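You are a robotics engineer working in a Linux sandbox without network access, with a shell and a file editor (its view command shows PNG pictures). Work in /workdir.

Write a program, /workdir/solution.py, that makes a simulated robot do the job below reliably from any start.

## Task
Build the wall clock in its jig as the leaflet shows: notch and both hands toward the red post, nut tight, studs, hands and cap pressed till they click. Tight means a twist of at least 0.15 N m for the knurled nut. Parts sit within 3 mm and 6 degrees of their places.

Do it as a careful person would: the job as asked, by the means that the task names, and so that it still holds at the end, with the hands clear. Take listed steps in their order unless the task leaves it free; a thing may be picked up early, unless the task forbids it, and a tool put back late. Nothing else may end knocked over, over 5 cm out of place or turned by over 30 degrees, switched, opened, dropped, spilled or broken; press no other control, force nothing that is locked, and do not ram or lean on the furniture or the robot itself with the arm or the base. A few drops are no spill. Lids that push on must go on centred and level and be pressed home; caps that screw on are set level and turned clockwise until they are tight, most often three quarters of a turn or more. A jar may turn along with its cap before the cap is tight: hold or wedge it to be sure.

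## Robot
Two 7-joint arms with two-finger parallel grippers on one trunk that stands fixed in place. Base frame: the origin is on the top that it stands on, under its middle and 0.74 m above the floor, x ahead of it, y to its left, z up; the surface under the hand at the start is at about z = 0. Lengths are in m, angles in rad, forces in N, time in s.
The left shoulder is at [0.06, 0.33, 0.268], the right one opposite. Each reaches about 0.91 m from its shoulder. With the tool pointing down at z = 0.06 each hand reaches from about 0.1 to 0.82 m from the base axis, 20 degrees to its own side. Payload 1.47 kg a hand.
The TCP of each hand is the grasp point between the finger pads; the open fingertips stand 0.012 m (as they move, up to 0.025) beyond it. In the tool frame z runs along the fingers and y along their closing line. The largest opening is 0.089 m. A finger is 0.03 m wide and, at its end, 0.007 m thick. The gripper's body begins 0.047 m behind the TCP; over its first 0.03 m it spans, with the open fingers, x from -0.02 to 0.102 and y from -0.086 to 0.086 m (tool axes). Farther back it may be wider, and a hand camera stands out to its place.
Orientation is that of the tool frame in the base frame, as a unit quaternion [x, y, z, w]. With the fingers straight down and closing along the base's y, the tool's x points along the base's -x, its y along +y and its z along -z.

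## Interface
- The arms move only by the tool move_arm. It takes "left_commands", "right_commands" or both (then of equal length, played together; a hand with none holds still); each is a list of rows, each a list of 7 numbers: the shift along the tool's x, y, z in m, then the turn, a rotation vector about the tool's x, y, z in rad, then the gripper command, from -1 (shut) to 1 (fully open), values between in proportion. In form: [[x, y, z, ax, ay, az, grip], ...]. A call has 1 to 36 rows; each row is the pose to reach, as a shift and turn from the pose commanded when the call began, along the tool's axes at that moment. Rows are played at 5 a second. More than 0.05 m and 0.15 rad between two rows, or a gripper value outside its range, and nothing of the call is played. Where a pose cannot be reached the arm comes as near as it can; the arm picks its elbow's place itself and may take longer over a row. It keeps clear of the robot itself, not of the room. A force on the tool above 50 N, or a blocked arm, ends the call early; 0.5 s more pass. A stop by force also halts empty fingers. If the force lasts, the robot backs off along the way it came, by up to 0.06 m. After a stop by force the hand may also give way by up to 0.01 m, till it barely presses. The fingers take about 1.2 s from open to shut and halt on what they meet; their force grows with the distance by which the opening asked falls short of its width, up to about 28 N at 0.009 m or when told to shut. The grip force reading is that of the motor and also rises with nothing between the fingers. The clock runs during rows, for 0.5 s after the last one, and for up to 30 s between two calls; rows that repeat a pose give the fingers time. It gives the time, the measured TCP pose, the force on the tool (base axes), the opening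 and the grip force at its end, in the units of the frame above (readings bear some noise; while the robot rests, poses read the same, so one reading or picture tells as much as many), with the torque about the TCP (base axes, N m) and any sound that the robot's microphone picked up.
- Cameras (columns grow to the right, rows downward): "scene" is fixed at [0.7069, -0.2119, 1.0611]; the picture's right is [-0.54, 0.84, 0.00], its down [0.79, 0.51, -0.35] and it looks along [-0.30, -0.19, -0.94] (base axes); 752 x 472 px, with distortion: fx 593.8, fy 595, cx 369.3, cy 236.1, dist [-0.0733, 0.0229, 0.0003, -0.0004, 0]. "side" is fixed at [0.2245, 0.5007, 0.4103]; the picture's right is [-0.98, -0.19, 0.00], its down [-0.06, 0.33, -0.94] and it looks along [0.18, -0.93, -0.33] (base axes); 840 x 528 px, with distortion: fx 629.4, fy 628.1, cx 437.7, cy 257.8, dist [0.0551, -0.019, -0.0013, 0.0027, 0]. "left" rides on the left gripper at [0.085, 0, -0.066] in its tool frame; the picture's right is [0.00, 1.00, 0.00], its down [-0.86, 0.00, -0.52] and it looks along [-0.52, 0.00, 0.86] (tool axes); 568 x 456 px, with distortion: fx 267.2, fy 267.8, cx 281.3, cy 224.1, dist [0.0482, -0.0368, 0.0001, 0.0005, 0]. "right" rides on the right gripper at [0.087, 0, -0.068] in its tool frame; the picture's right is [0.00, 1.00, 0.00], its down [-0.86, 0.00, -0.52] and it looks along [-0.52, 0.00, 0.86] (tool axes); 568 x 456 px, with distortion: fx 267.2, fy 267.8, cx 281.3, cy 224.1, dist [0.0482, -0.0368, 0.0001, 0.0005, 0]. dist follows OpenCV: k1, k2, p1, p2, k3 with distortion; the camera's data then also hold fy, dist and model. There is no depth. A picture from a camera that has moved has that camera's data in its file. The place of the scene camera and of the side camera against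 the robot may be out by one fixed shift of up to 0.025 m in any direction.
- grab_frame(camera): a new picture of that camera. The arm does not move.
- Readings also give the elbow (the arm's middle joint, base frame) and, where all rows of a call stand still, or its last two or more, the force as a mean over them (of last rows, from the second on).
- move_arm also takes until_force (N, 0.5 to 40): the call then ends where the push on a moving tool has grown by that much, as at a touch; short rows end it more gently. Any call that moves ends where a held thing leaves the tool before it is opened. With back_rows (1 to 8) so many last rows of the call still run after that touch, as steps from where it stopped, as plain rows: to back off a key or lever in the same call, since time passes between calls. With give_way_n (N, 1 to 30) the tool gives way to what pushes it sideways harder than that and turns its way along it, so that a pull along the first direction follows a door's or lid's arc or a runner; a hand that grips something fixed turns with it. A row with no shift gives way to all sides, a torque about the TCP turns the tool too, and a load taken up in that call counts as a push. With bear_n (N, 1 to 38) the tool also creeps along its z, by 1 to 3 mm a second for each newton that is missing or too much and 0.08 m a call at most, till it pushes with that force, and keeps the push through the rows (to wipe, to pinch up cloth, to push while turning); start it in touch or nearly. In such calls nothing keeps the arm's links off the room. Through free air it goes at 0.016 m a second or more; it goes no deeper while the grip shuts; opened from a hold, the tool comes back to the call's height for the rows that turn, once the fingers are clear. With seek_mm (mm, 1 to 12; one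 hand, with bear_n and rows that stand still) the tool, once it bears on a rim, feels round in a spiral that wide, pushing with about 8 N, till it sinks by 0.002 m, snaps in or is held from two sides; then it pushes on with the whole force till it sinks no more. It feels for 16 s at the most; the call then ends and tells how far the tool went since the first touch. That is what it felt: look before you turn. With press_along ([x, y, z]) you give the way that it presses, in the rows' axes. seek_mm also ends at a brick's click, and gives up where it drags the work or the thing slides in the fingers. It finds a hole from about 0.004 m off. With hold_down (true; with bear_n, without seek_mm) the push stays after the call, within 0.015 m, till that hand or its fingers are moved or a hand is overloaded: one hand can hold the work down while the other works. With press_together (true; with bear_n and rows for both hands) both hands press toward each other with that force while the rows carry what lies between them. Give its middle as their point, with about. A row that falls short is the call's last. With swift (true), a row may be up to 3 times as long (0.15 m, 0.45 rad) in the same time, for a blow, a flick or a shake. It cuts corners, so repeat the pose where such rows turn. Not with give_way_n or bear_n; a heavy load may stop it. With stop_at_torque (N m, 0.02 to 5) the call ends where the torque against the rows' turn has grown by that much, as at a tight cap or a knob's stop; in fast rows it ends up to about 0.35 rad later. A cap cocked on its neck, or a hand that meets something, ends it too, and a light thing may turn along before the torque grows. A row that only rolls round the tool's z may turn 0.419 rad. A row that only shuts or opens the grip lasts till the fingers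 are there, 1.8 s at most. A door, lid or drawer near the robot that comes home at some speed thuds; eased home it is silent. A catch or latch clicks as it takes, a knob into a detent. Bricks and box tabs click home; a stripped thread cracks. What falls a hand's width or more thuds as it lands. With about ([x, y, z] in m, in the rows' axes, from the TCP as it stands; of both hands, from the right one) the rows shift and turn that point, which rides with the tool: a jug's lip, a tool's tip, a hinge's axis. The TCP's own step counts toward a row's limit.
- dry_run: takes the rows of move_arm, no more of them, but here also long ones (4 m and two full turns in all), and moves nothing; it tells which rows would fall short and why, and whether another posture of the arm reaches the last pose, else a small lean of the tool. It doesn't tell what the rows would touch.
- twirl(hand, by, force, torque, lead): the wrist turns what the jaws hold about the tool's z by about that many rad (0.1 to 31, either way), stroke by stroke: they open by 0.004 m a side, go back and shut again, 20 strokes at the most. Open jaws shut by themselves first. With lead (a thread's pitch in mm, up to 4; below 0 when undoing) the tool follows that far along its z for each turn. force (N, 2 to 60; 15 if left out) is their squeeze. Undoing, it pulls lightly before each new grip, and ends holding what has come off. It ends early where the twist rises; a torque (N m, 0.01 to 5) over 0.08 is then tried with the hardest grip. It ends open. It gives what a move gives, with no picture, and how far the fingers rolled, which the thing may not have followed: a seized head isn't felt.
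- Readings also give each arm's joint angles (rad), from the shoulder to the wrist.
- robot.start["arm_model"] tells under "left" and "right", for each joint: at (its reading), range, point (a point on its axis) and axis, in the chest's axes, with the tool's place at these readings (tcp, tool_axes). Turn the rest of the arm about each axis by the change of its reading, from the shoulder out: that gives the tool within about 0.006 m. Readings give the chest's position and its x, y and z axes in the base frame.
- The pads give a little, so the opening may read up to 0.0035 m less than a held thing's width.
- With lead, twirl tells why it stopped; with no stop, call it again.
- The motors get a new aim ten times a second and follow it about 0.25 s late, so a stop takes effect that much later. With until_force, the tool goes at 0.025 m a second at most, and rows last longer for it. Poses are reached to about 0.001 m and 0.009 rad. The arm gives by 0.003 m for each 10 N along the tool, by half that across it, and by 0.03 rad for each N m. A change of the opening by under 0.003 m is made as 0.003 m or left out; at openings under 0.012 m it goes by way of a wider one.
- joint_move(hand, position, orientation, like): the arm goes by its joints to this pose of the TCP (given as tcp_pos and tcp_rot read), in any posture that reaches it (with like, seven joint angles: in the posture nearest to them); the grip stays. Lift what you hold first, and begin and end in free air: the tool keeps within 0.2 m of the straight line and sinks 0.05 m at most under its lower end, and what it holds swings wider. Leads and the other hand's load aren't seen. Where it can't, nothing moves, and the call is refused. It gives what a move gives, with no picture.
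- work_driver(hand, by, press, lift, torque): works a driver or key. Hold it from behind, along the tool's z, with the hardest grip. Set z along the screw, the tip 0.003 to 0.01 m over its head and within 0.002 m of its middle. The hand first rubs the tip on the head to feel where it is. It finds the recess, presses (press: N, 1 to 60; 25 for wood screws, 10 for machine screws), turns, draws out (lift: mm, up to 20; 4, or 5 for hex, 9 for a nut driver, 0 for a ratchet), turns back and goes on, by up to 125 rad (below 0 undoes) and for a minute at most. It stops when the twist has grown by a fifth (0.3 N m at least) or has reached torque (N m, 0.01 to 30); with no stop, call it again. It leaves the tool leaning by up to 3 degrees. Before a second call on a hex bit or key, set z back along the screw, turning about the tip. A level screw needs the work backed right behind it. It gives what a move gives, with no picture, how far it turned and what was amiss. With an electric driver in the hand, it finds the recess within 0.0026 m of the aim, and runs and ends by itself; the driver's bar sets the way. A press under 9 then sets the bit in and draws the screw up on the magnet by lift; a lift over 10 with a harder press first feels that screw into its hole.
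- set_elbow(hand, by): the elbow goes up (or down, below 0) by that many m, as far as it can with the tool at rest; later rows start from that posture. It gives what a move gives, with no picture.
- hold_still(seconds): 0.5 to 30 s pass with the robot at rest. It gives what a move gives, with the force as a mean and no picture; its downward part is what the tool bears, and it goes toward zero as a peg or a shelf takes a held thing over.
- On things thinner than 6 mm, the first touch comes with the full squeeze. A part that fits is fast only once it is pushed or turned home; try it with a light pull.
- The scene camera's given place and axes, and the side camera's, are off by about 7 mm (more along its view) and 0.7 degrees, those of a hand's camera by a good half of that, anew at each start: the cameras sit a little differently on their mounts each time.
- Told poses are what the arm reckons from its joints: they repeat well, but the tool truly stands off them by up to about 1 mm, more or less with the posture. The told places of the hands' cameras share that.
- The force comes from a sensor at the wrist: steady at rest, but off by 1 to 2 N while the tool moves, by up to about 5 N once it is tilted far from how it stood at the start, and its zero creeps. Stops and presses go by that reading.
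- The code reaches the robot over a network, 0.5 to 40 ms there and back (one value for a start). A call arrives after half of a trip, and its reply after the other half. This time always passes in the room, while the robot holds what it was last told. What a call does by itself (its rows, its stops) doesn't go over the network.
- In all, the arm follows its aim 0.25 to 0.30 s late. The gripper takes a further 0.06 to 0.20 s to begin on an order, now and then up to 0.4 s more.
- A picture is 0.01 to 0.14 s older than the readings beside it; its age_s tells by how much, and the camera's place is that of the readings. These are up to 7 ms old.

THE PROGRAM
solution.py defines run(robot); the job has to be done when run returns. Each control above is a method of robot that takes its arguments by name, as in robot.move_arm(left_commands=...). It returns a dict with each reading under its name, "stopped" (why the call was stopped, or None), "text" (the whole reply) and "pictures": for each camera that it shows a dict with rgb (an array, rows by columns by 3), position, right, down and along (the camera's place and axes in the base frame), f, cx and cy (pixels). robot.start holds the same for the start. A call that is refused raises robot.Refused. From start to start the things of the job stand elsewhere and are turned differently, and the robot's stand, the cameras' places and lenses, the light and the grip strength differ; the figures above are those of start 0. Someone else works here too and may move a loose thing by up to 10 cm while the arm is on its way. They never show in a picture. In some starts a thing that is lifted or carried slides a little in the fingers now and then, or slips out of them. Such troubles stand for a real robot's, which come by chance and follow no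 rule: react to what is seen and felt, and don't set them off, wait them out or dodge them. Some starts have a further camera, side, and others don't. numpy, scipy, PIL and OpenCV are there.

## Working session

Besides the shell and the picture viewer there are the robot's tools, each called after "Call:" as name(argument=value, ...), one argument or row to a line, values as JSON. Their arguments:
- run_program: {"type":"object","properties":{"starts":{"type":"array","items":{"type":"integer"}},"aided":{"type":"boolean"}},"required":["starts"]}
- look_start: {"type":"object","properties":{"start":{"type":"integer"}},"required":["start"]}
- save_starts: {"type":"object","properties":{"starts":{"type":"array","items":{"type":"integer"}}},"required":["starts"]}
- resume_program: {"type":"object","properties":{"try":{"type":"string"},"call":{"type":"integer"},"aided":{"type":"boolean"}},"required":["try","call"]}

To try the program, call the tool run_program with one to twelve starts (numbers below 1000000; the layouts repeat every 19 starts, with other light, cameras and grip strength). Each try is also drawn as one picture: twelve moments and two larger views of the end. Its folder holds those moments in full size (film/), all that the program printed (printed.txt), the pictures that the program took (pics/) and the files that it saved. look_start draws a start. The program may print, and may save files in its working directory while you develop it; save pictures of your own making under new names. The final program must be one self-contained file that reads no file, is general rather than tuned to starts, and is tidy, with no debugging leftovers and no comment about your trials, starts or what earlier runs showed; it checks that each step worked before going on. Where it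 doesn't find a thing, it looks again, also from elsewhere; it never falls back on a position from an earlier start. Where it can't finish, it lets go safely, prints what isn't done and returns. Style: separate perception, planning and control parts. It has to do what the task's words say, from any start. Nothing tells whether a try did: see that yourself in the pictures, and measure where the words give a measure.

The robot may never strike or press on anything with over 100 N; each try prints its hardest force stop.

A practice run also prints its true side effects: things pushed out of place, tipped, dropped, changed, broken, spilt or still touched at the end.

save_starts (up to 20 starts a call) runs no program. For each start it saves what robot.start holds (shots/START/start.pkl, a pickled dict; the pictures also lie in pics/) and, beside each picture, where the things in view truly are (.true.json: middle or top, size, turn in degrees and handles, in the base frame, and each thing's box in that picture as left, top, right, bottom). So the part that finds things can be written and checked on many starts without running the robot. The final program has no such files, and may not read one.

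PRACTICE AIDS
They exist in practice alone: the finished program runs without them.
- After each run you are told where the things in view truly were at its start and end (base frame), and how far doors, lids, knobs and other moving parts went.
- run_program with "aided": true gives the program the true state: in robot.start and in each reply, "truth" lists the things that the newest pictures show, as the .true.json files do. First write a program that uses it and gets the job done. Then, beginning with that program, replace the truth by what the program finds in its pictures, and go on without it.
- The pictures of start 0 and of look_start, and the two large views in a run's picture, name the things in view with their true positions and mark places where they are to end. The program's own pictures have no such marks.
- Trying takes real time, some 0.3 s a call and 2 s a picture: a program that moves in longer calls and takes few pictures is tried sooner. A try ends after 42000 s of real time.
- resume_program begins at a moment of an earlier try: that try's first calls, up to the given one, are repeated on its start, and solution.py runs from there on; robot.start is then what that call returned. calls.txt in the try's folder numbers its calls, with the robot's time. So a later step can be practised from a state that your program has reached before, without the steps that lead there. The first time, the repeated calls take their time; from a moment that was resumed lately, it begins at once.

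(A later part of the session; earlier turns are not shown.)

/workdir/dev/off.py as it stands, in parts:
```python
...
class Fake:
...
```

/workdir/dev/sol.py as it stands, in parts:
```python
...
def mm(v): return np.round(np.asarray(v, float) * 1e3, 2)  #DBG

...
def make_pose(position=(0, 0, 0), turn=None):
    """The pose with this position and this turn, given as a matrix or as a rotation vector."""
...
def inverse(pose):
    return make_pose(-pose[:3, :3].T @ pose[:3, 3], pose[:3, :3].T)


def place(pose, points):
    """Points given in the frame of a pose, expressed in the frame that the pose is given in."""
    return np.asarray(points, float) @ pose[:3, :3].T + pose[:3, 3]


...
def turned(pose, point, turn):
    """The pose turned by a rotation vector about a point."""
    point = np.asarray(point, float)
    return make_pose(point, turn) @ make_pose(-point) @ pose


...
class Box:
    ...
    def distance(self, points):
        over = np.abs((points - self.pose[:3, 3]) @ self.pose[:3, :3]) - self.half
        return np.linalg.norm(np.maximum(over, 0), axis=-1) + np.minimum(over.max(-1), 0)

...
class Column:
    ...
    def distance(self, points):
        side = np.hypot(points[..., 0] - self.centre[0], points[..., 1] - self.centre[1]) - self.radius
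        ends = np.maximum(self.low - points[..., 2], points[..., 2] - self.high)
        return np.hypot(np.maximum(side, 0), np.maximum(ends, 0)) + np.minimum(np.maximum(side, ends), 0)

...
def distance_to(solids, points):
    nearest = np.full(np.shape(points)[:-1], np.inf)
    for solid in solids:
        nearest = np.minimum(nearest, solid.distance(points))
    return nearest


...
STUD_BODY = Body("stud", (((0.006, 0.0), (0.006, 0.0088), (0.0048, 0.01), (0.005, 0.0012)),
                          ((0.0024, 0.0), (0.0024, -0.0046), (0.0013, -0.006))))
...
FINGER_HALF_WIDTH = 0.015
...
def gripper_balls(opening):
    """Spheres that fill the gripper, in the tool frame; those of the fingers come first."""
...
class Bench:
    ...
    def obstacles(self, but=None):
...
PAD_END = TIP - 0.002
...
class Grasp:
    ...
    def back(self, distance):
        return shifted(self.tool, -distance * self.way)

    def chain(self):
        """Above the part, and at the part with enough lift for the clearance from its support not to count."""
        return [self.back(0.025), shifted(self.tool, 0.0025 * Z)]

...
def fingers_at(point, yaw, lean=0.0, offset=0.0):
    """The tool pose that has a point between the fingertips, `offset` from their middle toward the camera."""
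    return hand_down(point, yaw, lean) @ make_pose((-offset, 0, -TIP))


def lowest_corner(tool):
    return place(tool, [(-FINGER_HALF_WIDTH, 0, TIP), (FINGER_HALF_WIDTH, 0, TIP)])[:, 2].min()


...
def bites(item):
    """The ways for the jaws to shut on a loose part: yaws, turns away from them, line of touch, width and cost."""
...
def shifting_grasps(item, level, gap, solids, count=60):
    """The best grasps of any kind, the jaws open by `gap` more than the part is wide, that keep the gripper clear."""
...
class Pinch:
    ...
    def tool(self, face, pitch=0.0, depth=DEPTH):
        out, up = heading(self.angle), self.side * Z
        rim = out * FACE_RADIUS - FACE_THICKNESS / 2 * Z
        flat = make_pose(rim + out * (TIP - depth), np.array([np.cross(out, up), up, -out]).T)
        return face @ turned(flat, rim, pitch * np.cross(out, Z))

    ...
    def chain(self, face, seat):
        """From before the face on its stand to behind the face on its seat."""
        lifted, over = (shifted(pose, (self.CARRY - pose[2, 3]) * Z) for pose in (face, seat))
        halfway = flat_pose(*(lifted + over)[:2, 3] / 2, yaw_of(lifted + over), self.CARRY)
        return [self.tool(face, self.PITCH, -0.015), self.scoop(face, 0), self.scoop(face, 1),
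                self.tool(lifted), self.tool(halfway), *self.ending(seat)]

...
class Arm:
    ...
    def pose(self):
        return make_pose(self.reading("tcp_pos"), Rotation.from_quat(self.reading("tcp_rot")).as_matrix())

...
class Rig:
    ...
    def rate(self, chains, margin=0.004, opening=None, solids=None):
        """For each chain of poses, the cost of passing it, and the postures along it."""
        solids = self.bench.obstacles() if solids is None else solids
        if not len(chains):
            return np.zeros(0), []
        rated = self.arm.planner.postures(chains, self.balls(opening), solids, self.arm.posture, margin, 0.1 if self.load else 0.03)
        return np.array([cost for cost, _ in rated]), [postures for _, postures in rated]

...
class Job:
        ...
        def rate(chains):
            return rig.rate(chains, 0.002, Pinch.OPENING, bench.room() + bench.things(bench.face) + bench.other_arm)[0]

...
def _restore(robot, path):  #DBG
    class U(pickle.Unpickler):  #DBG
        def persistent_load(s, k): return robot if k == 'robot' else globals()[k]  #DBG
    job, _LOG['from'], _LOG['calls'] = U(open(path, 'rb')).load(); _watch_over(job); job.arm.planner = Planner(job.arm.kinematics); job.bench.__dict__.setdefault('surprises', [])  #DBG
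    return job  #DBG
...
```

```bash
cd /workdir && cat dev/off.py dev/ed.py; cat dev/t27.py | head -50; cat src/20_perception.py
```

```text
from dv import *
def tp(t,dy=0,z=0): return flat_pose(t['centre'][0],t['centre'][1],np.radians(t['yaw']+dy),z)
class Fake:
    def __init__(s,k): s.start=pickle.load(open(f'/workdir/shots/{k}/start.pkl','rb'))
def world(k):
    T=tr.truth(k); b=Bench(tjig(k)); r=Fake(k)
    if k==16:
        vs=[View(p,tool=Arm(r,c).pose if c in('left','right') else None) for c,p in r.start['pictures'].items()]
        b.jig=b.shaft=max((search([v],JIG_MARKS,(-.1,-.85),(.9,.85),np.radians([-45,-135]))[0] for v in vs),key=lambda x:x[0])[1]
    arm=min((Arm(r,s) for s in ('left','right')),key=lambda a:np.linalg.norm(a.kinematics.shoulder-b.jig[:3,3]))
    b.board=tp(T['parts board'][0],90) if 'parts board' in T else b.jig@flat_pose(0,-.25)
    b.leaflet=tp(T['leaflet'][0],90)@flat_pose(-.0935,0) if 'leaflet' in T else b.jig@flat_pose(.2,0)
    b.face=tp(T['poured clock face'][0],90,.0465); b.stand=b.face[:2,3]
    b.waiting={p:b.board@flat_pose(*p.slot,RIDGE_TOP) for p in BOARD_PARTS}
    sh=arm.kinematics.shoulder*(1,-1,1); b.other_arm=[Column(sh,.1,0,.37)]
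    for n,B in (('hour stud',STUD_BODY),('knurled nut',NUT_BODY),('white cap',CAP_BODY)):
        for t in T.get(n,[]):
            c=np.array(t['centre']); tl=np.radians(t['tilt']); y=np.radians(t['yaw'])
            if B is NUT_BODY and tl>.3:
                so=[jig_solids(b.jig)[0],board_solids(b.board)[0]]; q=c*(1,1,0)+.005*Z; g=[distance_to(so,q+1e-4*a)-distance_to(so,q) for a in (X,Y)]; y=np.arctan2(g[1],g[0])
            ax=heading(y)*np.sin(tl)+Z*np.cos(tl)
            b.loose.append(Item(B,axis_pose(B,c+(.003*ax if B is STUD_BODY else 0),ax)))
    return Rig(arm,b)
def sub(p,*pairs):
    s=open('/workdir/src/'+p).read()
    for a,b in zip(pairs[::2],pairs[1::2]):
        assert s.count(a)==1,(p,a,s.count(a)); s=s.replace(a,b)
    open('/workdir/src/'+p,'w').write(s)
from off import *
for k in range(19):
    rig=world(k); b=rig.bench; out=[]; t0=time.time()
    for part,pose in b.waiting.items():
        so=b.room()+b.things(part)+b.other_arm
        G=part_grasps(part,pose,so); c=rig.rate([g.chain() for g in G],-0.001,G[0].width+G[0].gap,so)[0]+[g.cost for g in G]; g=G[np.argmin(c)]
        out.append('%s n%d c%.1f lean%.0f tip%.1f %s'%(part.name[:4],np.isfinite(c).sum(),c.min(),np.degrees(np.arccos(-g.tool[2,2])),1e3*(lowest_corner(g.tool)-pose[2,3]),g.spare))
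    print(k,' | '.join(out).replace(' None',''),'%.0fs'%(time.time()-t0),flush=True)
# ======================================================================================================================
# Perception
# ======================================================================================================================

class View:
    """A picture and the camera that took it. `mount` corrects the camera's told place; `tool` is the hand it rides on."""

    def __init__(self, picture, mount=np.eye(4), tool=None, opening=FULL_OPENING):
        self.image = np.asarray(picture["rgb"], np.float32)
        self.size = np.array(self.image.shape[1::-1])
        axes = np.array([picture["right"], picture["down"], picture["along"]], float).T
        self.told = make_pose(picture["position"], Rotation.from_matrix(axes).as_matrix())
        self.pose = self.told @ mount
        self.focal = np.array([picture["f"], picture.get("fy", picture["f"])], float)
        self.centre = np.array([picture["cx"], picture["cy"]], float)
        self.distortion = np.array(picture.get("dist", np.zeros(5)), float)
        self.tool, self.opening = tool, opening

    @property
    def eye(self):
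        return self.pose[:3, 3]

    def moved_to(self, tool):
        """The same hand camera with the tool elsewhere, to tell beforehand what it would see."""
        view = copy.copy(self)
        view.tool, view.pose = tool, tool @ inverse(self.tool) @ self.pose
        return view

    def remounted(self, mount):
        view = copy.copy(self)
        view.pose = self.told @ mount
        return view

    def project(self, points, pose=None):
        """Pixels of points in the base frame; those behind or far beside the camera land outside the picture."""
        pose = self.pose if pose is None else pose
        local = (np.asarray(points, float) - pose[:3, 3]) @ pose[:3, :3]
        depth = np.maximum(local[..., 2], np.hypot(local[..., 0], local[..., 1]) / 1.7 + 1e-9)
        x, y = local[..., 0] / depth, local[..., 1] / depth
        k1, k2, p1, p2, k3 = self.distortion
        square = x * x + y * y
        capped = np.minimum(square, 1.9)
        radial = 1 + capped * (k1 + capped * (k2 + capped * k3))
        return np.stack([x * radial + 2 * p1 * x * y + p2 * (square + 2 * x * x),
                         y * radial + 2 * p2 * x * y + p1 * (square + 2 * y * y)], -1) * self.focal + self.centre

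    def rays(self, pixels):
        pixels = np.asarray(pixels, float)
        flat = cv2.undistortPoints(((pixels - self.centre) / self.focal).reshape(-1, 1, 2), np.eye(3), self.distortion)
        return unit(np.c_[flat.reshape(-1, 2), np.ones(len(flat))] @ self.pose[:3, :3].T).reshape(*pixels.shape[:-1], 3)

    def on_level(self, pixels, height):
        rays = self.rays(pixels)
        return self.eye + rays * ((height - self.eye[2]) / np.minimum(rays[..., 2], -1e-6))[..., None]

    def scale(self, point):
        """Pixels per metre at a point."""
        return self.focal[0] / max((point - self.eye) @ self.pose[:3, 2], 0.02)

    @cached_property
    def cues(self):
        return colour_cues(self)

    def on_grid(self, cue, points, cell):
        """A colour cue at the points of a grid, averaged over cells of this size."""
        blur = 0.3 * cell * self.focal[0] / max(self.eye[2] * 1.2, 0.1)
        return sample(cv2.GaussianBlur(self.cues[cue], (0, 0), blur), self.project(points))

    def open_area(self, margin=0.002):
        """1 where the gripper does not stand in the picture, else 0."""
        area = np.ones(self.image.shape[:2], np.float32)
        if self.tool is not None:
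            balls = gripper_balls(self.opening)
            balls = balls[(balls[:, 2] > -0.08) & (balls[:, 0] < 0.03)]
            centres = place(self.tool, balls[:, :3])
            for centre, pixel, radius in zip(centres, self.project(centres), balls[:, 3]):
                cv2.circle(area, tuple(np.round(pixel).astype(int).tolist()),
                           int(1.1 * (radius + margin) * self.scale(centre)), 0, -1)
        return area

    def sees(self, points, solids, margin=0.002, growth=-0.0003):
        """Which points lie in the picture, with neither the gripper nor a solid in front."""
        points = np.asarray(points, float)
        return (sample(self.open_area(margin), self.project(points)) > 0.99) & ~hidden(solids, self.eye, points, growth)


def sample(image, pixels):
    """Interpolated values of an image at pixels of any shape; 0 outside."""
    flat = np.asarray(pixels, np.float32).reshape(-1, 2)
    padded = np.pad(flat, ((0, -len(flat) % 512), (0, 0))).reshape(-1, 512, 2) if len(flat) else np.zeros((1, 1, 2), "f")
    values = cv2.remap(image, padded, None, cv2.INTER_LINEAR, borderMode=cv2.BORDER_CONSTANT)
    return values.reshape(-1, *image.shape[2:])[:len(flat)].reshape(*np.shape(pixels)[:-1], *image.shape[2:])


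# ----------------------------------------------------------------------------------------------------------------------
# Fitting the edges of a known shape to pictures
# ----------------------------------------------------------------------------------------------------------------------

class Outline:
    """The edges of a shape, in the shape's own frame."""

    def __init__(self, spacing):
        self.spacing = spacing
        self.fixed, self.columns = [], []

    def line(self, start, end):
        start, end = np.array(start, float), np.array(end, float)
        count = max(2, int(np.linalg.norm(end - start) / self.spacing))
        shares = (np.arange(count)[:, None] + 0.5) / count
        self.fixed.append((start + shares * (end - start), np.tile(unit(end - start), (count, 1))))
        return self

    def polygon(self, corners, z):
        for start, end in zip(corners, [*corners[1:], corners[0]]):
            self.line((*start, z), (*end, z))
        return self

    def rectangle(self, low, high, z):
        return self.polygon([(low[0], low[1]), (high[0], low[1]), (high[0], high[1]), (low[0], high[1])], z)

    def circle(self, centre, radius, z, start=0.0, end=2 * np.pi):
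        count = max(int(radius * (end - start) / self.spacing), int(2.6 * (end - start)), 2)
        angles = start + (np.arange(count) + 0.5) / count * (end - start)
        cos, sin = np.cos(angles), np.sin(angles)
        self.fixed.append((np.c_[centre[0] + radius * cos, centre[1] + radius * sin, 0 * cos + z], np.c_[-sin, cos, 0 * cos]))
        return self

    def column(self, centre, radius, low, high):
        """The two sides of an upright cylinder, which depend on where it is seen from."""
        self.columns.append((np.array([*centre, 0.0]), radius, low, high))
        return self

    def seen_from(self, eye):
        """Points on the edges and their directions; every edge runs counter-clockwise round what it bounds."""
        parts = list(self.fixed)
        for centre, radius, low, high in self.columns:
            away = (eye - centre)[:2]
            if np.linalg.norm(away) > 2 * radius:
                count = max(3, int(2 * (high - low) / self.spacing))
                heights = low + (np.arange(count)[:, None] + 0.5) / count * (high - low)
                for side in (-1, 1):
                    yaw = np.arctan2(away[1], away[0]) + side * np.arccos(radius / np.linalg.norm(away))
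                    parts.append((centre + radius * heading(yaw) + heights * Z, np.tile(side * Z, (count, 1))))
        self.ids = np.concatenate([np.full(len(p[0]), i) for i, p in enumerate(parts)])  #DBG
        return np.concatenate([part[0] for part in parts]), np.concatenate([part[1] for part in parts])


class Edges:
    """The visible edge points of an outline in one view, and where the picture shows them."""

    def __init__(self, view, outline, pose, solids, image=None, margin=0.002):
        points, directions = outline.seen_from(place(inverse(pose), view.eye))
        seen = view.sees(place(pose, points), solids, margin)
        self.view, self.points, self.directions = view, points[seen], directions[seen]
        self.image = view.image if image is None else image
        self.found = self.normals = self.weights = None
        self.ids = outline.ids[seen]  #DBG

    def contrast(self, pixels, normals):
        """The step in colour across edges with these normals."""
        along = normals[..., ::-1] * (1, -1)
        step = sum(sample(self.image, pixels + 0.75 * normals + slide * along)
                   - sample(self.image, pixels - 0.75 * normals + slide * along) for slide in (-1.0, 0.0, 1.0)) / 3
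        inside = np.all((pixels > 2) & (pixels < self.view.size - 3), -1)
        return (np.maximum(step, 0) if self.image.ndim == 2 else np.linalg.norm(step, axis=-1)) * inside

    def projected(self, pose, camera=None):
        pixels = self.view.project(place(pose, self.points), camera)
        along = self.view.project(place(pose, self.points + 1e-4 * self.directions), camera) - pixels + 1e-9
        return pixels, unit(along[:, ::-1] * (1, -1))

    def best_shift(self, pose, reach):
        """The shift in the picture, of at most `reach` pixels, at which the edges match best, and that match."""
        pixels, normals = self.projected(pose)
        steps = np.arange(-reach, reach + 0.1, 1.0 if reach < 12 else 1.5)
        shifts = np.stack(np.meshgrid(steps, steps), -1).reshape(-1, 1, 2)
        every = slice(None, None, len(pixels) // 200 + 1)
        match = np.minimum(self.contrast(pixels[every] + shifts, normals[every]), 14).mean(1)
        return shifts[np.argmax(match), 0], match.max()

    def search(self, pose, reach, camera=None, shift=0.0):
        """Looks across each edge point, `reach` pixels either way, for the nearest clear edge."""
        pixels, self.normals = self.projected(pose, camera)
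        pixels = pixels + shift
        offsets = np.arange(-reach - 0.5, reach + 0.6, 0.5)
        strength = self.contrast(pixels[:, None] + offsets[:, None] * self.normals[:, None], self.normals[:, None])
        left, middle, right = strength[:, :-2], strength[:, 1:-1], strength[:, 2:]
        merit = np.sqrt(middle) * ((middle >= left) & (middle > right)) * np.exp(-0.5 * (offsets[1:-1] / reach) ** 2)
        rows, best = np.arange(len(pixels)), np.argmax(merit, 1)
        left, middle, right = left[rows, best], middle[rows, best], right[rows, best]
        fine = np.clip((right - left) / np.maximum(2 * middle - left - right, 1e-6) / 2, -0.5, 0.5)
        self.found = pixels + (offsets[1:-1][best] + 0.5 * fine)[:, None] * self.normals
        self.weights = np.clip((middle - 3) / 14, 0, 1) * (merit[rows, best] > 0)

    def errors(self, pose, camera=None):
        return ((self.view.project(place(pose, self.points), camera) - self.found) * self.normals).sum(1)

    def support(self, pose, camera=None, within=0.8):
        """The share of the edge points that the picture bears out."""
        return float(np.mean((np.abs(self.errors(pose, camera)) < within) & (self.weights > 0.2))) if len(self.points) else 0.0


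def refine(edge_sets, model, spreads, reaches=(4, 2.5, 1.5), shifts=None):
    """Finds the parameters for which `model` (parameters, index of the view -> pose, camera pose) fits the edges.

    `spreads` tells how far each parameter is likely to be from 0."""
    spreads = np.array(spreads, float)
    values = np.zeros(len(spreads))
    for stage, reach in enumerate(reaches):
        for index, edges in enumerate(edge_sets):
            pose, camera = model(values * spreads, index)
            edges.search(pose, reach, camera, shifts[index] if shifts and not stage else 0.0)
        weights = np.concatenate([edges.weights for edges in edge_sets])

        def errors(trial):
            return np.concatenate([edges.errors(*model(trial * spreads, index)) for index, edges in enumerate(edge_sets)])

        for iteration in range(5):
            error = errors(values)
            if iteration in (0, 2):
                slope = np.stack([errors(values + 1e-3 * step) - error for step in np.eye(len(values))], 1) / 1e-3
            tolerance = 0.3 * reach if stage or iteration or not shifts else 1e3
            trust = 2.0 * weights / (1 + (error / tolerance) ** 2)
            values -= np.linalg.solve(slope.T @ (slope * trust[:, None]) + np.eye(len(values)), slope.T @ (trust * error) + values)
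    return values * spreads


def fit_outline(views, outline, guess, solids=(), spreads=(0.004, 0.004, 0.001, 0.001, 0.001, 0.05), reach=0, filter=None,
                reaches=(4, 2.5, 1.5), margin=0.002):
    """The pose near the guess at which an outline fits the views, and the share of its edges that was found."""
    edge_sets = [Edges(view, outline, guess, solids, filter and filter(view), margin) for view in views]
    edge_sets = [edges for edges in edge_sets if len(edges.points) >= 8]
    if not edge_sets:
        return guess, 0.0
    shifts = [edges.best_shift(guess, reach)[0] for edges in edge_sets] if reach else None
    change = refine(edge_sets, lambda p, index: (guess @ make_pose(p[:3], p[3:]), None), spreads, reaches, shifts)
    pose = guess @ make_pose(change[:3], change[3:])
    _LOG['edges'] = (edge_sets, pose)  #DBG
    return pose, float(np.average([edges.support(pose) for edges in edge_sets], weights=[len(e.points) for e in edge_sets]))


def jig_outline():
    outline = Outline(0.004).rectangle(PLATE_LOW, PLATE_HIGH, PLATE_HIGH[2])
    for half in (HOUSING_HALF, POCKET_HALF):
        outline.rectangle((-half, -half), (half, half), HOUSING_TOP)
    for post in POSTS:
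        outline.circle(post, POST_RADIUS, POST_TOP).column(post, POST_RADIUS, 0.02, POST_TOP - 0.002)
    return outline.column(RED_POST, RED_POST_RADIUS, 0.015, RED_POST_TOP - 0.002)


def board_outline():
    outline = Outline(0.004).rectangle(np.negative(BOARD_HALF), BOARD_HALF, BOARD_TOP)
    for hole in BOARD_HOLES:
        outline.circle(hole, 0.0028, BOARD_TOP)
    for (x, y), half in RIDGES:
        for side, end in itertools.product((-1, 1), repeat=2):
            outline.line((x + end * 0.011, y + side * half, RIDGE_TOP), (x + end * 0.018, y + side * half, RIDGE_TOP))
    return outline


def disc_outline():
    return Outline(0.004).circle((0, 0), FACE_RADIUS, 0)


def face_outline():
    """The edges of the clock face; its frame lies in its top, with x toward the notch."""
    outline = Outline(0.004).circle((0, 0), FACE_RADIUS, 0, 0.07, 2 * np.pi - 0.07)
    outline.spacing = 0.0015
    for hole in STUD_HOLES:
        outline.circle(hole, 0.0056, 0).circle(hole, 0.0031, 0)
    corners = [(FACE_RADIUS, NOTCH_HALF_WIDTH, 0), (NOTCH_ROOT, NOTCH_HALF_WIDTH, 0),
               (NOTCH_ROOT, -NOTCH_HALF_WIDTH, 0), (FACE_RADIUS, -NOTCH_HALF_WIDTH, 0)]
    for start, end in zip(corners, corners[1:]):
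        outline.line(start, end)
    return outline


def part_outline(part):
    outline = Outline(0.0012)
    if part is not CAP:
        outline.circle((0, 0), part.hole, part.height)
    if part is not HANGER:
        outline.circle((0, 0), part.radius, part.height)
    for (start, end), side in itertools.product(zip(part.blade, part.blade[1:]), (-1, 1)):
        start, end = (np.array([x, side * y, 0.0018]) for x, y in (start, end))
        if part is HANGER:
            if start[1] == end[1]:
                outline.line(start, end)
        elif start[0] > 0:
            outline.line(start + max(0.009 - start[0], 0) * unit(end - start), end)
    if part is HANGER:
        outline.circle((0.042, 0), 0.0033, part.height)
        for x in (part.blade[0][0], part.blade[-1][0]):
            outline.line((x, -0.004, part.height), (x, 0.004, part.height))
    return outline


def locate_shaft(views, guess, stack, solids):
    """The shaft's foot, from the steps that stand out above the parts stacked on it, and the share of edges found."""
    outline, steps, low = Outline(0.0008), [], stack
    for radius, top in SHAFT_STEPS:
        if top > low + 0.002:
            outline.column((0, 0), radius, max(low, top - 0.012) + 0.0007, top - 0.0007).circle((0, 0), radius, top)
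            steps.append(Column(guess[:2, 3], radius, low, top))
            low = top
    return fit_outline(views, outline, guess, [*solids, *steps], (0.0015, 0.0015, 0.0007, 1e-6, 1e-6, 1e-6), 4, reaches=(2.5, 1.5, 1.5))


def best_turn(views, outline, pose, turns, reach, solids=lambda pose: ()):
    """The pose, turned about its z by one of the angles, at which an outline matches best within `reach` pixels."""
    def match(trial):
        edge_sets = [Edges(view, outline, trial, solids(trial), margin=0.008) for view in views]
        return sum(edges.best_shift(trial, reach)[1] for edges in edge_sets if len(edges.points) >= 8)

    return max((pose @ flat_pose(0, 0, turn) for turn in turns), key=match)


def calibrate(views, jig, reaches=(27, 9, 0)):
    """The hand camera's correction and the jig's pose, from views of the jig with the wrist turned in various ways."""
    mount = inverse(views[0].told) @ views[0].pose
    for reach in reaches:
        edge_sets = [Edges(view, jig_outline(), jig, jig_solids(jig), margin=0.008 if reach else 0.003) for view in views]
        edge_sets = [edges for edges in edge_sets if len(edges.points) >= 60]
        if len(edge_sets) < 3:
            return mount, jig, 0.0
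        shifts = [edges.best_shift(jig, reach)[0] for edges in edge_sets] if reach else None

        def model(p, index):
            camera = edge_sets[index].view.told @ mount @ make_pose(p[:3], p[3:6])
            return jig @ flat_pose(*p[6:9]), shifted(camera, p[9 + 3 * index:12 + 3 * index])

        spreads = [0.006] * 3 + [0.008] * 3 + [0.01, 0.01, 0.05] + [0.0002] * 3 * len(edge_sets)
        change = refine(edge_sets, model, spreads, (6, 4, 3) if reach else (3, 2, 1.5), shifts)
        support = np.mean([edges.support(*model(change, index)) for index, edges in enumerate(edge_sets)])
        _LOG['calib'] = (edge_sets, [model(change, i) for i in range(len(edge_sets))], change)  #DBG
        mount, jig = mount @ make_pose(change[:3], change[3:6]), jig @ flat_pose(*change[6:9])
        for view in views:
            view.pose = view.told @ mount
    return mount, jig, support
```

```bash
cd /workdir/dev && cat dv.py | head -60 && cat > t33.py <<'E'
from off import *
import sol
r=Fake(17); job=sol._restore(r,'/workdir/runs/031_start17/state_12.pk'); b=job.bench; rig=job.rig
for it in b.loose: print(it.body.name,it.centre,it.axis)
item=[i for i in b.loose if i.body is STUD_BODY][0]
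sh=job.arm.kinematics.shoulder; print('sh',sh,np.linalg.norm((item.centre-sh)[:2]), place(inverse(b.board),item.centre))
solids=b.obstacles(item)+job.arm.planner.no_hand_zone
for gap in (.008,.004,.002):
    G=shifting_grasps(item,0,gap,solids); print(gap,len(G))
    for g in G[:60]:
        c=rig.rate([g.chain()],0.0,g.width+g.gap,b.obstacles(item))[0][0]
        ch=[[g.back(0.025 + 0.03 * share) @ make_pose(share * np.array(o)) for share in (1, 0.8, 0.6, 0.4, 0.2)]+ g.chain() for o in rig.SIGHTING_OFFSETS]
        print('  ',g.tool[:3,2].round(2),g.tool[:3,0].round(2),g.width,round(g.cost,2),c, rig.rate(ch,0.0,g.width+g.gap,b.obstacles(item))[0] if np.isfinite(c) else '')
E
python3 t33.py 2>&1 | head -60
```

```text
import sys, glob; sys.path.insert(0,'/workdir/dev')
import sol; from sol import *; import truth as tr
sol.log=log=lambda *a: None
def load(f,mount=np.eye(4)):
    d=pickle.load(open(f,'rb')); v=View(d['pic'],mount,d.get('tool'),d.get('w',0.089)); v.d=d; v.name=f.split('/')[-1][:-4]; return v
def views(run,pat,mount=np.eye(4)): return [load(f,mount) for f in sorted(glob.glob(f'/workdir/runs/{run}/*_{pat}.pkl'))]
def tjig(s):
    o,a=tr.jig(s); return flat_pose(o[0],o[1],a)
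def draw(e,pose,camera=None,sc=3,pad=15,maxs=560):
    px=e.view.project(place(pose,e.points),camera); lo=np.maximum(px.min(0)-pad,0).astype(int); hi=np.minimum(px.max(0)+pad,e.view.size).astype(int)
    sc=min(sc,maxs/(hi-lo).max())
    im=(255*(e.view.image[lo[1]:hi[1],lo[0]:hi[0],::-1]/255)**0.75).astype(np.uint8); im=cv2.resize(im,None,fx=sc,fy=sc,interpolation=cv2.INTER_CUBIC)
    er=e.errors(pose,camera)
    for p,x,w in zip(px,er,e.weights):
        cv2.circle(im,tuple((((p-lo+.5)*sc-.5)*8).astype(int).tolist()),8,(0,255,0) if abs(x)<.8 and w>.2 else (255,0,255),-1,cv2.LINE_AA,3)
    return im
def mont(ims,cols,out='m'):
    h=max(i.shape[0] for i in ims); w=max(i.shape[1] for i in ims)
    ims=[cv2.copyMakeBorder(i,0,h-i.shape[0],0,w-i.shape[1],cv2.BORDER_CONSTANT) for i in ims]
    while len(ims)%cols: ims.append(np.zeros_like(ims[0]))
    cv2.imwrite('/workdir/view/'+out+'.png',np.vstack([np.hstack(ims[i:i+cols]) for i in range(0,len(ims),cols)]))
def rect(v,T,xr,yr,res,grid=0.01,gain=1.0):
    xs=np.arange(xr[0],xr[1],res); ys=np.arange(yr[1],yr[0],-res)
    P=place(T,np.stack([*np.meshgrid(xs,ys),np.zeros((len(ys),len(xs)))],-1))
    im=np.mean([cv2.remap(w.image[:,:,::-1].copy(),w.project(P).astype(np.float32),None,cv2.INTER_CUBIC) for w in (v if isinstance(v,list) else [v])],0)
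    im=(255*np.clip(im/255.*gain,0,1)**0.7).astype(np.uint8); ov=im.copy()
    for g in np.arange(np.ceil(xr[0]/grid),xr[1]/grid):
        c=int(round((g*grid-xr[0])/res)); cv2.line(ov,(c,0),(c,len(ys)),(255,255,0),1)
        if g%2==0: [cv2.putText(i,'%d'%round(g*grid*1e3),(c+1,10),0,0.35,(0,0,255),1) for i in (im,ov)]
    for g in np.arange(np.ceil(yr[0]/grid),yr[1]/grid):
        c=int(round((yr[1]-g*grid)/res)); cv2.line(ov,(0,c),(len(xs),c),(255,255,0),1)
        if g%2==0: [cv2.putText(i,'%d'%round(g*grid*1e3),(0,c-1),0,0.35,(0,0,255),1) for i in (im,ov)]
    return cv2.addWeighted(im,0.8,ov,0.2,0)
def dims(items,make,d0,prior=0.001,slop=None,rounds=(3,2,1.5),solids=lambda p:[]):
    """items: list of (views,pose); make(d)->outline; fits d and one pose for each item"""
    keys=list(d0); d=dict(d0); poses=[p for v,p in items]; slop=np.array(slop or [.001,.001,.001,.002,.002,.02])
    for reach in rounds:
        o=make(d); sets=[]
        for k,(vs,_) in enumerate(items):
            for v in vs:
                e=Edges(v,o,poses[k],solids(poses[k]))
                if len(e.points)<8: continue
                eye=place(inverse(poses[k]),v.eye); P,_=o.seen_from(eye); seen=v.sees(place(poses[k],P),solids(poses[k])); e.search(poses[k],reach)
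                D=[]
                for key in keys:
                    P2,_=make({**d,key:d[key]+1e-8}).seen_from(eye)
                    if len(P2)!=len(P): P2,_=make({**d,key:d[key]-1e-8}).seen_from(eye); P2=2*P-P2
                    D.append((P2-P)[seen]/1e-8)
                sets.append((k,e,e.points.copy(),np.array(D)))
        n=len(keys); off=np.array([d[k]-d0[k] for k in keys])
        def res(x):
            r=[]
            for k,e,P,D in sets:
                e.points=P+np.tensordot(x[:n]*prior,D,1); q=x[n+6*k:n+6*k+6]*slop; r.append(e.errors(poses[k]@make_pose(q[:3],q[3:]))*np.sqrt(e.weights)/0.3)
            return np.concatenate(r+[x[:n]+off/prior,x[n:]])
        s=least_squares(res,np.zeros(n+6*len(items)),loss='cauchy',f_scale=reach/1.5,max_nfev=12); res(s.x)
        for i,k in enumerate(keys): d[k]+=s.x[i]*prior
        for k in range(len(items)): q=s.x[n+6*k:n+6*k+6]*slop; poses[k]=poses[k]@make_pose(q[:3],q[3:])
    print({k:round(v*1e3,2) for k,v in d.items()},'support',np.round([e.support(poses[k]) for k,e,_,_ in sets],2))
    return d,poses,[(e,poses[k]) for k,e,_,_ in sets]
stud [ 0.1155 -0.2492  0.0057] [ 0.9251  0.3786 -0.0289]
cap [ 0.3653 -0.0279  0.0051] [0. 0. 1.]
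sh [ 0.0601 -0.3301  0.2681] 0.09808905622963744 [ 0.1205 -0.0629  0.0057]
0.008 0
0.004 0
0.002 0
```

```bash
cd /workdir/dev && cat > t33.py <<'E'
from off import *
import sol
r=Fake(17); job=sol._restore(r,'/workdir/runs/031_start17/state_12.pk'); b=job.bench; rig=job.rig
item=[i for i in b.loose if i.body is STUD_BODY][0]
solids=b.obstacles(item)+job.arm.planner.no_hand_zone
for i,s in enumerate(solids):
    d=s.distance(item.centre)
    if d<.15: print(i,type(s).__name__,round(float(d),4), s if not isinstance(s,Box) else (s.pose[:3,3],s.half))
for drop in range(len(solids)):
    if solids[drop].distance(item.centre)<.15:
        print(drop,len(shifting_grasps(item,0,.008,solids[:drop]+solids[drop+1:])))
E
python3 t33.py 2>&1 | head -60
```

```text
0 Box 0.0057 (array([ 0. ,  0. , -0.5]), array([2. , 2. , 0.5]))
22 Box 0.1209 (array([ 0.2594, -0.296 ,  0.023 ]), array([0.033 , 0.0055, 0.001 ]))
23 Column 0.0756 Column(centre=array([ 0.1942, -0.231 ]), radius=0.007, low=np.float64(0.02199994680100197), high=np.float64(0.02899994680100197))
24 Box 0.0662 (array([ 0.1744, -0.2112,  0.023 ]), array([0.043 , 0.0043, 0.001 ]))
25 Box 0.0405 (array([ 0.2451, -0.2083,  0.007 ]), array([0.08 , 0.125, 0.007]))
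27 Box 0.1283 (array([ 0.2495, -0.2861,  0.011 ]), array([0.018, 0.003, 0.011]))
28 Box 0.071 (array([ 0.2013, -0.2381,  0.011 ]), array([0.018, 0.003, 0.011]))
29 Box 0.0511 (array([ 0.1716, -0.2084,  0.011 ]), array([0.018, 0.003, 0.011]))
32 Box 0.1075 (array([ 0.204 , -0.1603,  0.011 ]), array([0.018, 0.003, 0.011]))
33 Box 0.1137 (array([ 0.1757, -0.132 ,  0.011 ]), array([0.018, 0.003, 0.011]))
34 Box 0.1356 (array([ 0.1686, -0.6545,  0.0848]), array([0.1015, 0.215 , 0.1609]))
52 Column 0.0191 Column(centre=array([ 0.0601, -0.3301,  0.2681]), radius=0.079, low=0, high=0.17)
53 Column 0.0453 Column(centre=array([ 0.0601, -0.3301,  0.2681]), radius=0.089, low=0.05, high=0.17)
54 Ball 0.1432 Ball(centre=array([ 0.0601, -0.3301,  0.2681]), radius=0.137)
0 0
22 0
23 0
24 0
25 0
27 0
28 0
29 0
32 0
33 0
34 0
52 5
53 0
54 0
```

```bash
cd /workdir && head -c 2500 runs/025_start0/printed.txt; cat runs/025_start0/log.txt 2>/dev/null | cut -c1-220 | tail -n 40; grep -n "025\|zone" dev/e1[4-6].py | head
```

```text
[96 78 56]     joint_move  p [ 275.7 -310.9   78.5]  F [-0.5 -0.2  0.7] w 21.3 
[96 78 56] probe 0.75 0 270 r 0.09 23 (row 24: the arm would meet the robot's body; short by 0.006 m and 0.0 rad; no clear posture reaches the last pose from here) [ 0.236  0.087 -0.145  2.478  0.009  1.328  1.566]
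[97 80 58]     joint_move  p [ 279.9 -310.8   72.7]  F [-0.7 -0.2  0.7] w 21.3 
[97 80 58] probe 1.0 0 0 r 0.065 28 (row 29: the arm would meet the robot's body; short by 0.005 m and 0.0 rad; no clear posture reaches the last pose from here; it does with the tool turned by [-0.052, 0.5 [ 0.099  0.34
[98 82 59]     joint_move  p [ 279.7 -310.3   73.2]  F [-0.4 -0.4  0.8] w 21.3 
[98 82 59] probe 1.0 0 45 r 0.08 25 (row 26: the arm would meet the robot's body; short by 0.006 m and 0.0 rad; no clear posture reaches the last pose from here) [ 0.059  0.34   0.03   2.271 -0.005  1.531 -0.778]
[99 84 60]     joint_move  p [ 280.  -310.9   72.9]  F [-0.5 -0.1  0.5] w 21.3 
[99 84 61] probe 1.0 0 90 r 0.085 24 (row 25: the arm would meet the robot's body; short by 0.004 m and 0.0 rad; no clear posture reaches the last pose from here) [ 0.061  0.344  0.026  2.267 -0.005  1.534 -1.564]
[100 86 62]     joint_move  p [ 280.  -310.8   72.9]  F [-0.4 -0.4  0.9] w 21.3 
[100 86 62] probe 1.0 0 135 r 0.08 25 (row 26: the arm would meet the robot's body; short by 0.006 m and 0.0 rad; no clear posture reaches the last pose from here) [ 0.012  0.34   0.073  2.271 -0.014  1.531 -2.342]
[101 88 63]     joint_move  p [ 280.3 -310.5   73.4]  F [-0.6 -0.2  0.6] w 21.3 
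[101 88 64] probe 1.0 0 180 r 0.065 28 (row 29: the arm would meet the robot's body; short by 0.005 m and 0.0 rad; no clear posture reaches the last pose from here) [-0.993  0.719  1.107  2.248 -0.396  1.646 -2.66 ]
[102 93 67]     joint_move  p [ 280.4 -310.9  173.3]  F [-0.5 -0.3  0.9] w 21.3 
[103 94 68]     joint_move  p [ 280.3 -310.5   72.9]  F [-0.5 -0.4  0.3] w 21.3 
[103 94 68] probe 1.0 0 270 r 0.085 24 (row 25: the arm would meet the robot's body; short by 0.004 m and 0.0 rad; no clear posture reaches the last pose from here) [ 0.075  0.344  0.012  2.267 -0.003  1.532  1.576]
[104 98 70]     joint_move  p [ 267.2 -323.2   81. ]  F [0.2 0.2 0.4] w 21.3 
[104 98 70] probe 0.3 0.5 0 r 0.09 23 (row 24: the arm would meet the robot's body; short by 0.007 m and 0.0 rad; no clear posture reaches the last pose from here) [-0.288 -0.225 -0.007  2.768  0.36   1.117 -0.702]
[105 99 71]     joint_move  p [ 266.9 -323.2   80.9]  F [0.2 0.  0.3] w 21.3 
[105 99 72] probe 0.3 0.5 45 r 0.11 19 (row 20: the arm would meet the robot's body; short by 0.006 m and 0.0 rad; no clear posture reaches the last pose from here) [-0.269 -0.234 -0.024  2.775  0.354  1.11  -1.485]
[106 101 73]     joint_move  p [ 267.5 -323.    80.8]  F [ 0.2 -0.1  0.2] w 21.3 
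[106 101 73] probe 0.3 0.5 90 r 0.115 18 (row 19: the arm would meet the robot's body; short by 0.006 m and 0.0 rad; no clear posture reaches the last pose from here) [-0.255 -0.225 -0.04   2.768  0.353  1.114 -2.267]
[107 103 74]     joint_move  p [ 266.9 -323.3   80.9]  F [ 0.1 -0.1  0.3] w 21.3 
[107 103 74] probe 0.3 0.5 135 r 0.12 17 (row 18: the arm would meet the robot's body; short by 0.007 m and 0.0 rad; no clear posture reaches the last pose from here) [ 0.759 -0.487 -1.121  2.78  -0.087  1.061 -2.67 ]
[108 109 78]     joint_move  p [ 352.2 -297.3   82.5]  F [0.3 0.1 0.2] w 21.3 
[109 110 78]     joint_move  p [ 267.1 -323.8   80.5]  F [0.  0.2 0. ] w 21.3 
[109 110 79] probe 0.3 0.5 180 r 0.125 16 (row 17: the arm would meet the robot's body; short by 0.004 m and 0.0 rad; no clear posture reaches the last pose from here) [-0.262 -0.227 -0.033  2.772  0.353  1.11   2.443]
[110 113 80]     joint_move  p [ 267.8 -323.2   81.1]  F [ 0.2 -0.1  0.4] w 21.3 
[110 113 80] probe 0.3 0.5 270 r 0.115 18 (row 19: the arm would meet the robot's body; short by 0.006 m and 0.0 rad; no clear posture reaches the last pose from here) [-0.267 -0.232 -0.024  2.772  0.356  1.112  0.876]
[111 114 81]     joint_move  p [ 272.3 -301.6   77.7]  F [-0.7 -0.2  0.1] w 21.3 
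[111 114 81] probe 0.6 -0.5 0 r 0.085 24 (row 25: the arm would meet the robot's body; short by 0.006 m and 0.0 rad; no clear posture reaches the last pose from here) [ 0.368  0.047  0.002  2.538 -0.234  1.295  0.595]
[112 116 82]     joint_move  p [ 272.4 -301.3   77.6]  F [-0.7 -0.3  0.4] w 21.3 
[112 116 83] probe 0.6 -0.5 45 r 0.085 24 (row 25: the arm would meet the robot's body; short by 0.005 m and 0.0 rad; no clear posture reaches the last pose from here) [ 0.346  0.051  0.026  2.534 -0.236  1.299 -0.194]
[113 118 84]     joint_move  p [ 272.6 -301.3   78. ]  F [-0.8 -0.1  0.4] w 21.3 
[113 118 84] probe 0.6 -0.5 90 r 0.095 22 (row 23: the arm would meet the robot's body; short by 0.003 m and 0.0 rad; no clear posture reaches the last pose from here) [ 0.325  0.047  0.045  2.536 -0.236  1.297 -0.979]
[114 120 85]     joint_move  p [ 272.2 -301.6   77.9]  F [-0.7 -0.4  0.4] w 21.3 
[114 120 85] probe 0.6 -0.5 135 r 0.095 22 (row 23: the arm would meet the robot's body; short by 0.003 m and 0.0 rad; no clear posture reaches the last pose from here) [ 0.305  0.049  0.066  2.536 -0.237  1.299 -1.763]
[115 121 86]     joint_move  p [ 272.  -301.5   77.7]  F [-0.6 -0.5  0.4] w 21.3 
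[115 121 86] probe 0.6 -0.5 180 r 0.085 24 (row 25: the arm would meet the robot's body; short by 0.006 m and 0.0 rad; no clear posture reaches the last pose from here) [ 0.284  0.051  0.086  2.534 -0.236  1.3   -2.55 ]
[116 127 89]     joint_move  p [ 272.  -301.7   77.8]  F [-0.5 -0.3  0.4] w 21.3 
[116 127 90] probe 0.6 -0.5 270 r 0.095 22 (row 23: the arm would meet the robot's body; short by 0.003 m and 0.0 rad; no clear posture reaches the last pose from here) [ 0.36   0.047  0.01   2.536 -0.234  1.297  2.164]
dev/e16.py:17:            at=lambda r,z: shifted(o,sh+r*out+z*Z-place(o,(0,0,.025)))
```

```bash
cd /workdir/dev && cat > t33.py <<'E'
from off import *
import sol
r=Fake(17); job=sol._restore(r,'/workdir/runs/031_start17/state_12.pk'); b=job.bench; rig=job.rig
item=[i for i in b.loose if i.body is STUD_BODY][0]
Zs=job.arm.planner.no_hand_zone; other=b.obstacles(item); level=0
out=[]
for yaws, turns, touch, width, turn_costs in bites(item):
    middle, balls = touch.mean(0), gripper_balls(width + .006)
    for yaw,lean,offset,lift,turn in itertools.product(yaws,np.arange(-4,5)*.3,(0,-.006,.006,-.0105,.0105,-.013,.013,-.016,.016,-.019,.019),(.001,.003),turns):
        tool = fingers_at(middle, yaw, lean, offset)
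        tool = tool @ make_pose(Z * (lowest_corner(tool) - level - lift) / np.cos(lean))
        x, _, z = place(inverse(tool), touch).T
        hold = np.linalg.norm(touch[-1] - touch[0]) * np.mean((np.abs(x) < FINGER_HALF_WIDTH - 0.002) & (z < PAD_END))
        if hold>.002:
            tool=turned(tool,middle,turn*Z); c=place(tool,balls[:,:3])+.0025*Z
            cl=[(distance_to(s,c)-balls[:,3]).min() for s in ([Zs[0]],[Zs[1]],[Zs[2]],other)]
            out.append((min(cl),round(yaw,2),round(lean,1),offset,lift,turn,mm(hold),mm(cl)))
for o in sorted(out,key=lambda o:-o[0])[:25]: print(*o[1:])
E
python3 t33.py 2>&1 | head -60
```

```text
3.53 -0.9 -0.0105 0.001 0.4 3.33 [ 1.01 11.5   8.77  4.17]
3.53 -0.9 -0.0105 0.001 0.2 3.33 [-0.97  9.29  7.94  4.17]
3.53 -0.9 -0.0105 0.001 -0.4 3.33 [-2.    2.02  2.24  4.17]
3.53 -0.9 -0.0105 0.001 0.0 3.33 [-2.18  7.04  6.54  4.17]
3.53 -0.9 -0.0105 0.001 -0.2 3.33 [-2.53  5.3   4.62  4.17]
3.53 -0.9 -0.013 0.001 0.4 3.81 [-3.    7.52  5.88  4.17]
3.53 -0.9 -0.013 0.001 -0.4 3.81 [-3.99 -0.37  0.29  4.17]
0.39 0.6 0.0105 0.001 0.4 3.81 [-4.23  3.91 25.44  4.13]
3.53 -0.9 -0.013 0.001 0.2 3.81 [-4.8   6.52  5.17  4.17]
3.53 -0.9 -0.013 0.001 -0.2 3.81 [-5.32  2.53  2.32  4.17]
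3.53 -0.9 -0.013 0.001 0.0 3.81 [-5.6   4.85  3.97  4.17]
3.53 -1.2 -0.0105 0.001 -0.4 4.29 [ 1.53  9.88 35.58 -5.81]
3.53 -1.2 -0.013 0.001 -0.4 5.24 [-2.2   7.92 31.34 -5.81]
3.53 -1.2 -0.013 0.001 -0.2 5.24 [-2.81  9.2  36.1  -5.81]
3.53 -1.2 -0.0105 0.001 -0.2 4.29 [ 2.18 11.73 40.76 -5.81]
3.53 -1.2 -0.013 0.001 0.0 5.24 [-2.52 11.02 39.91 -5.81]
3.53 -1.2 -0.0105 0.001 0.0 4.29 [ 3.45 13.1  44.9  -5.81]
3.53 -1.2 -0.013 0.001 0.2 5.24 [-1.35 11.73 42.66 -5.81]
3.53 -1.2 -0.0105 0.001 0.2 4.29 [ 5.26 14.9  47.88 -5.81]
0.39 0.6 0.0105 0.001 0.2 3.81 [-5.97  1.06 23.59  4.13]
0.39 0.6 0.0105 0.001 -0.2 3.81 [-6.15 -3.14 17.88  4.13]
0.39 0.6 0.0105 0.001 0.0 3.81 [-6.63 -1.52 21.05  4.13]
0.39 0.6 0.013 0.001 0.4 4.29 [-7.25  1.06 23.17  4.13]
3.53 -1.2 -0.013 0.001 0.4 5.24 [ 0.61 12.92 44.29 -8.12]
3.53 -1.2 -0.0105 0.001 0.4 4.29 [ 7.5  15.72 49.66 -8.14]
```

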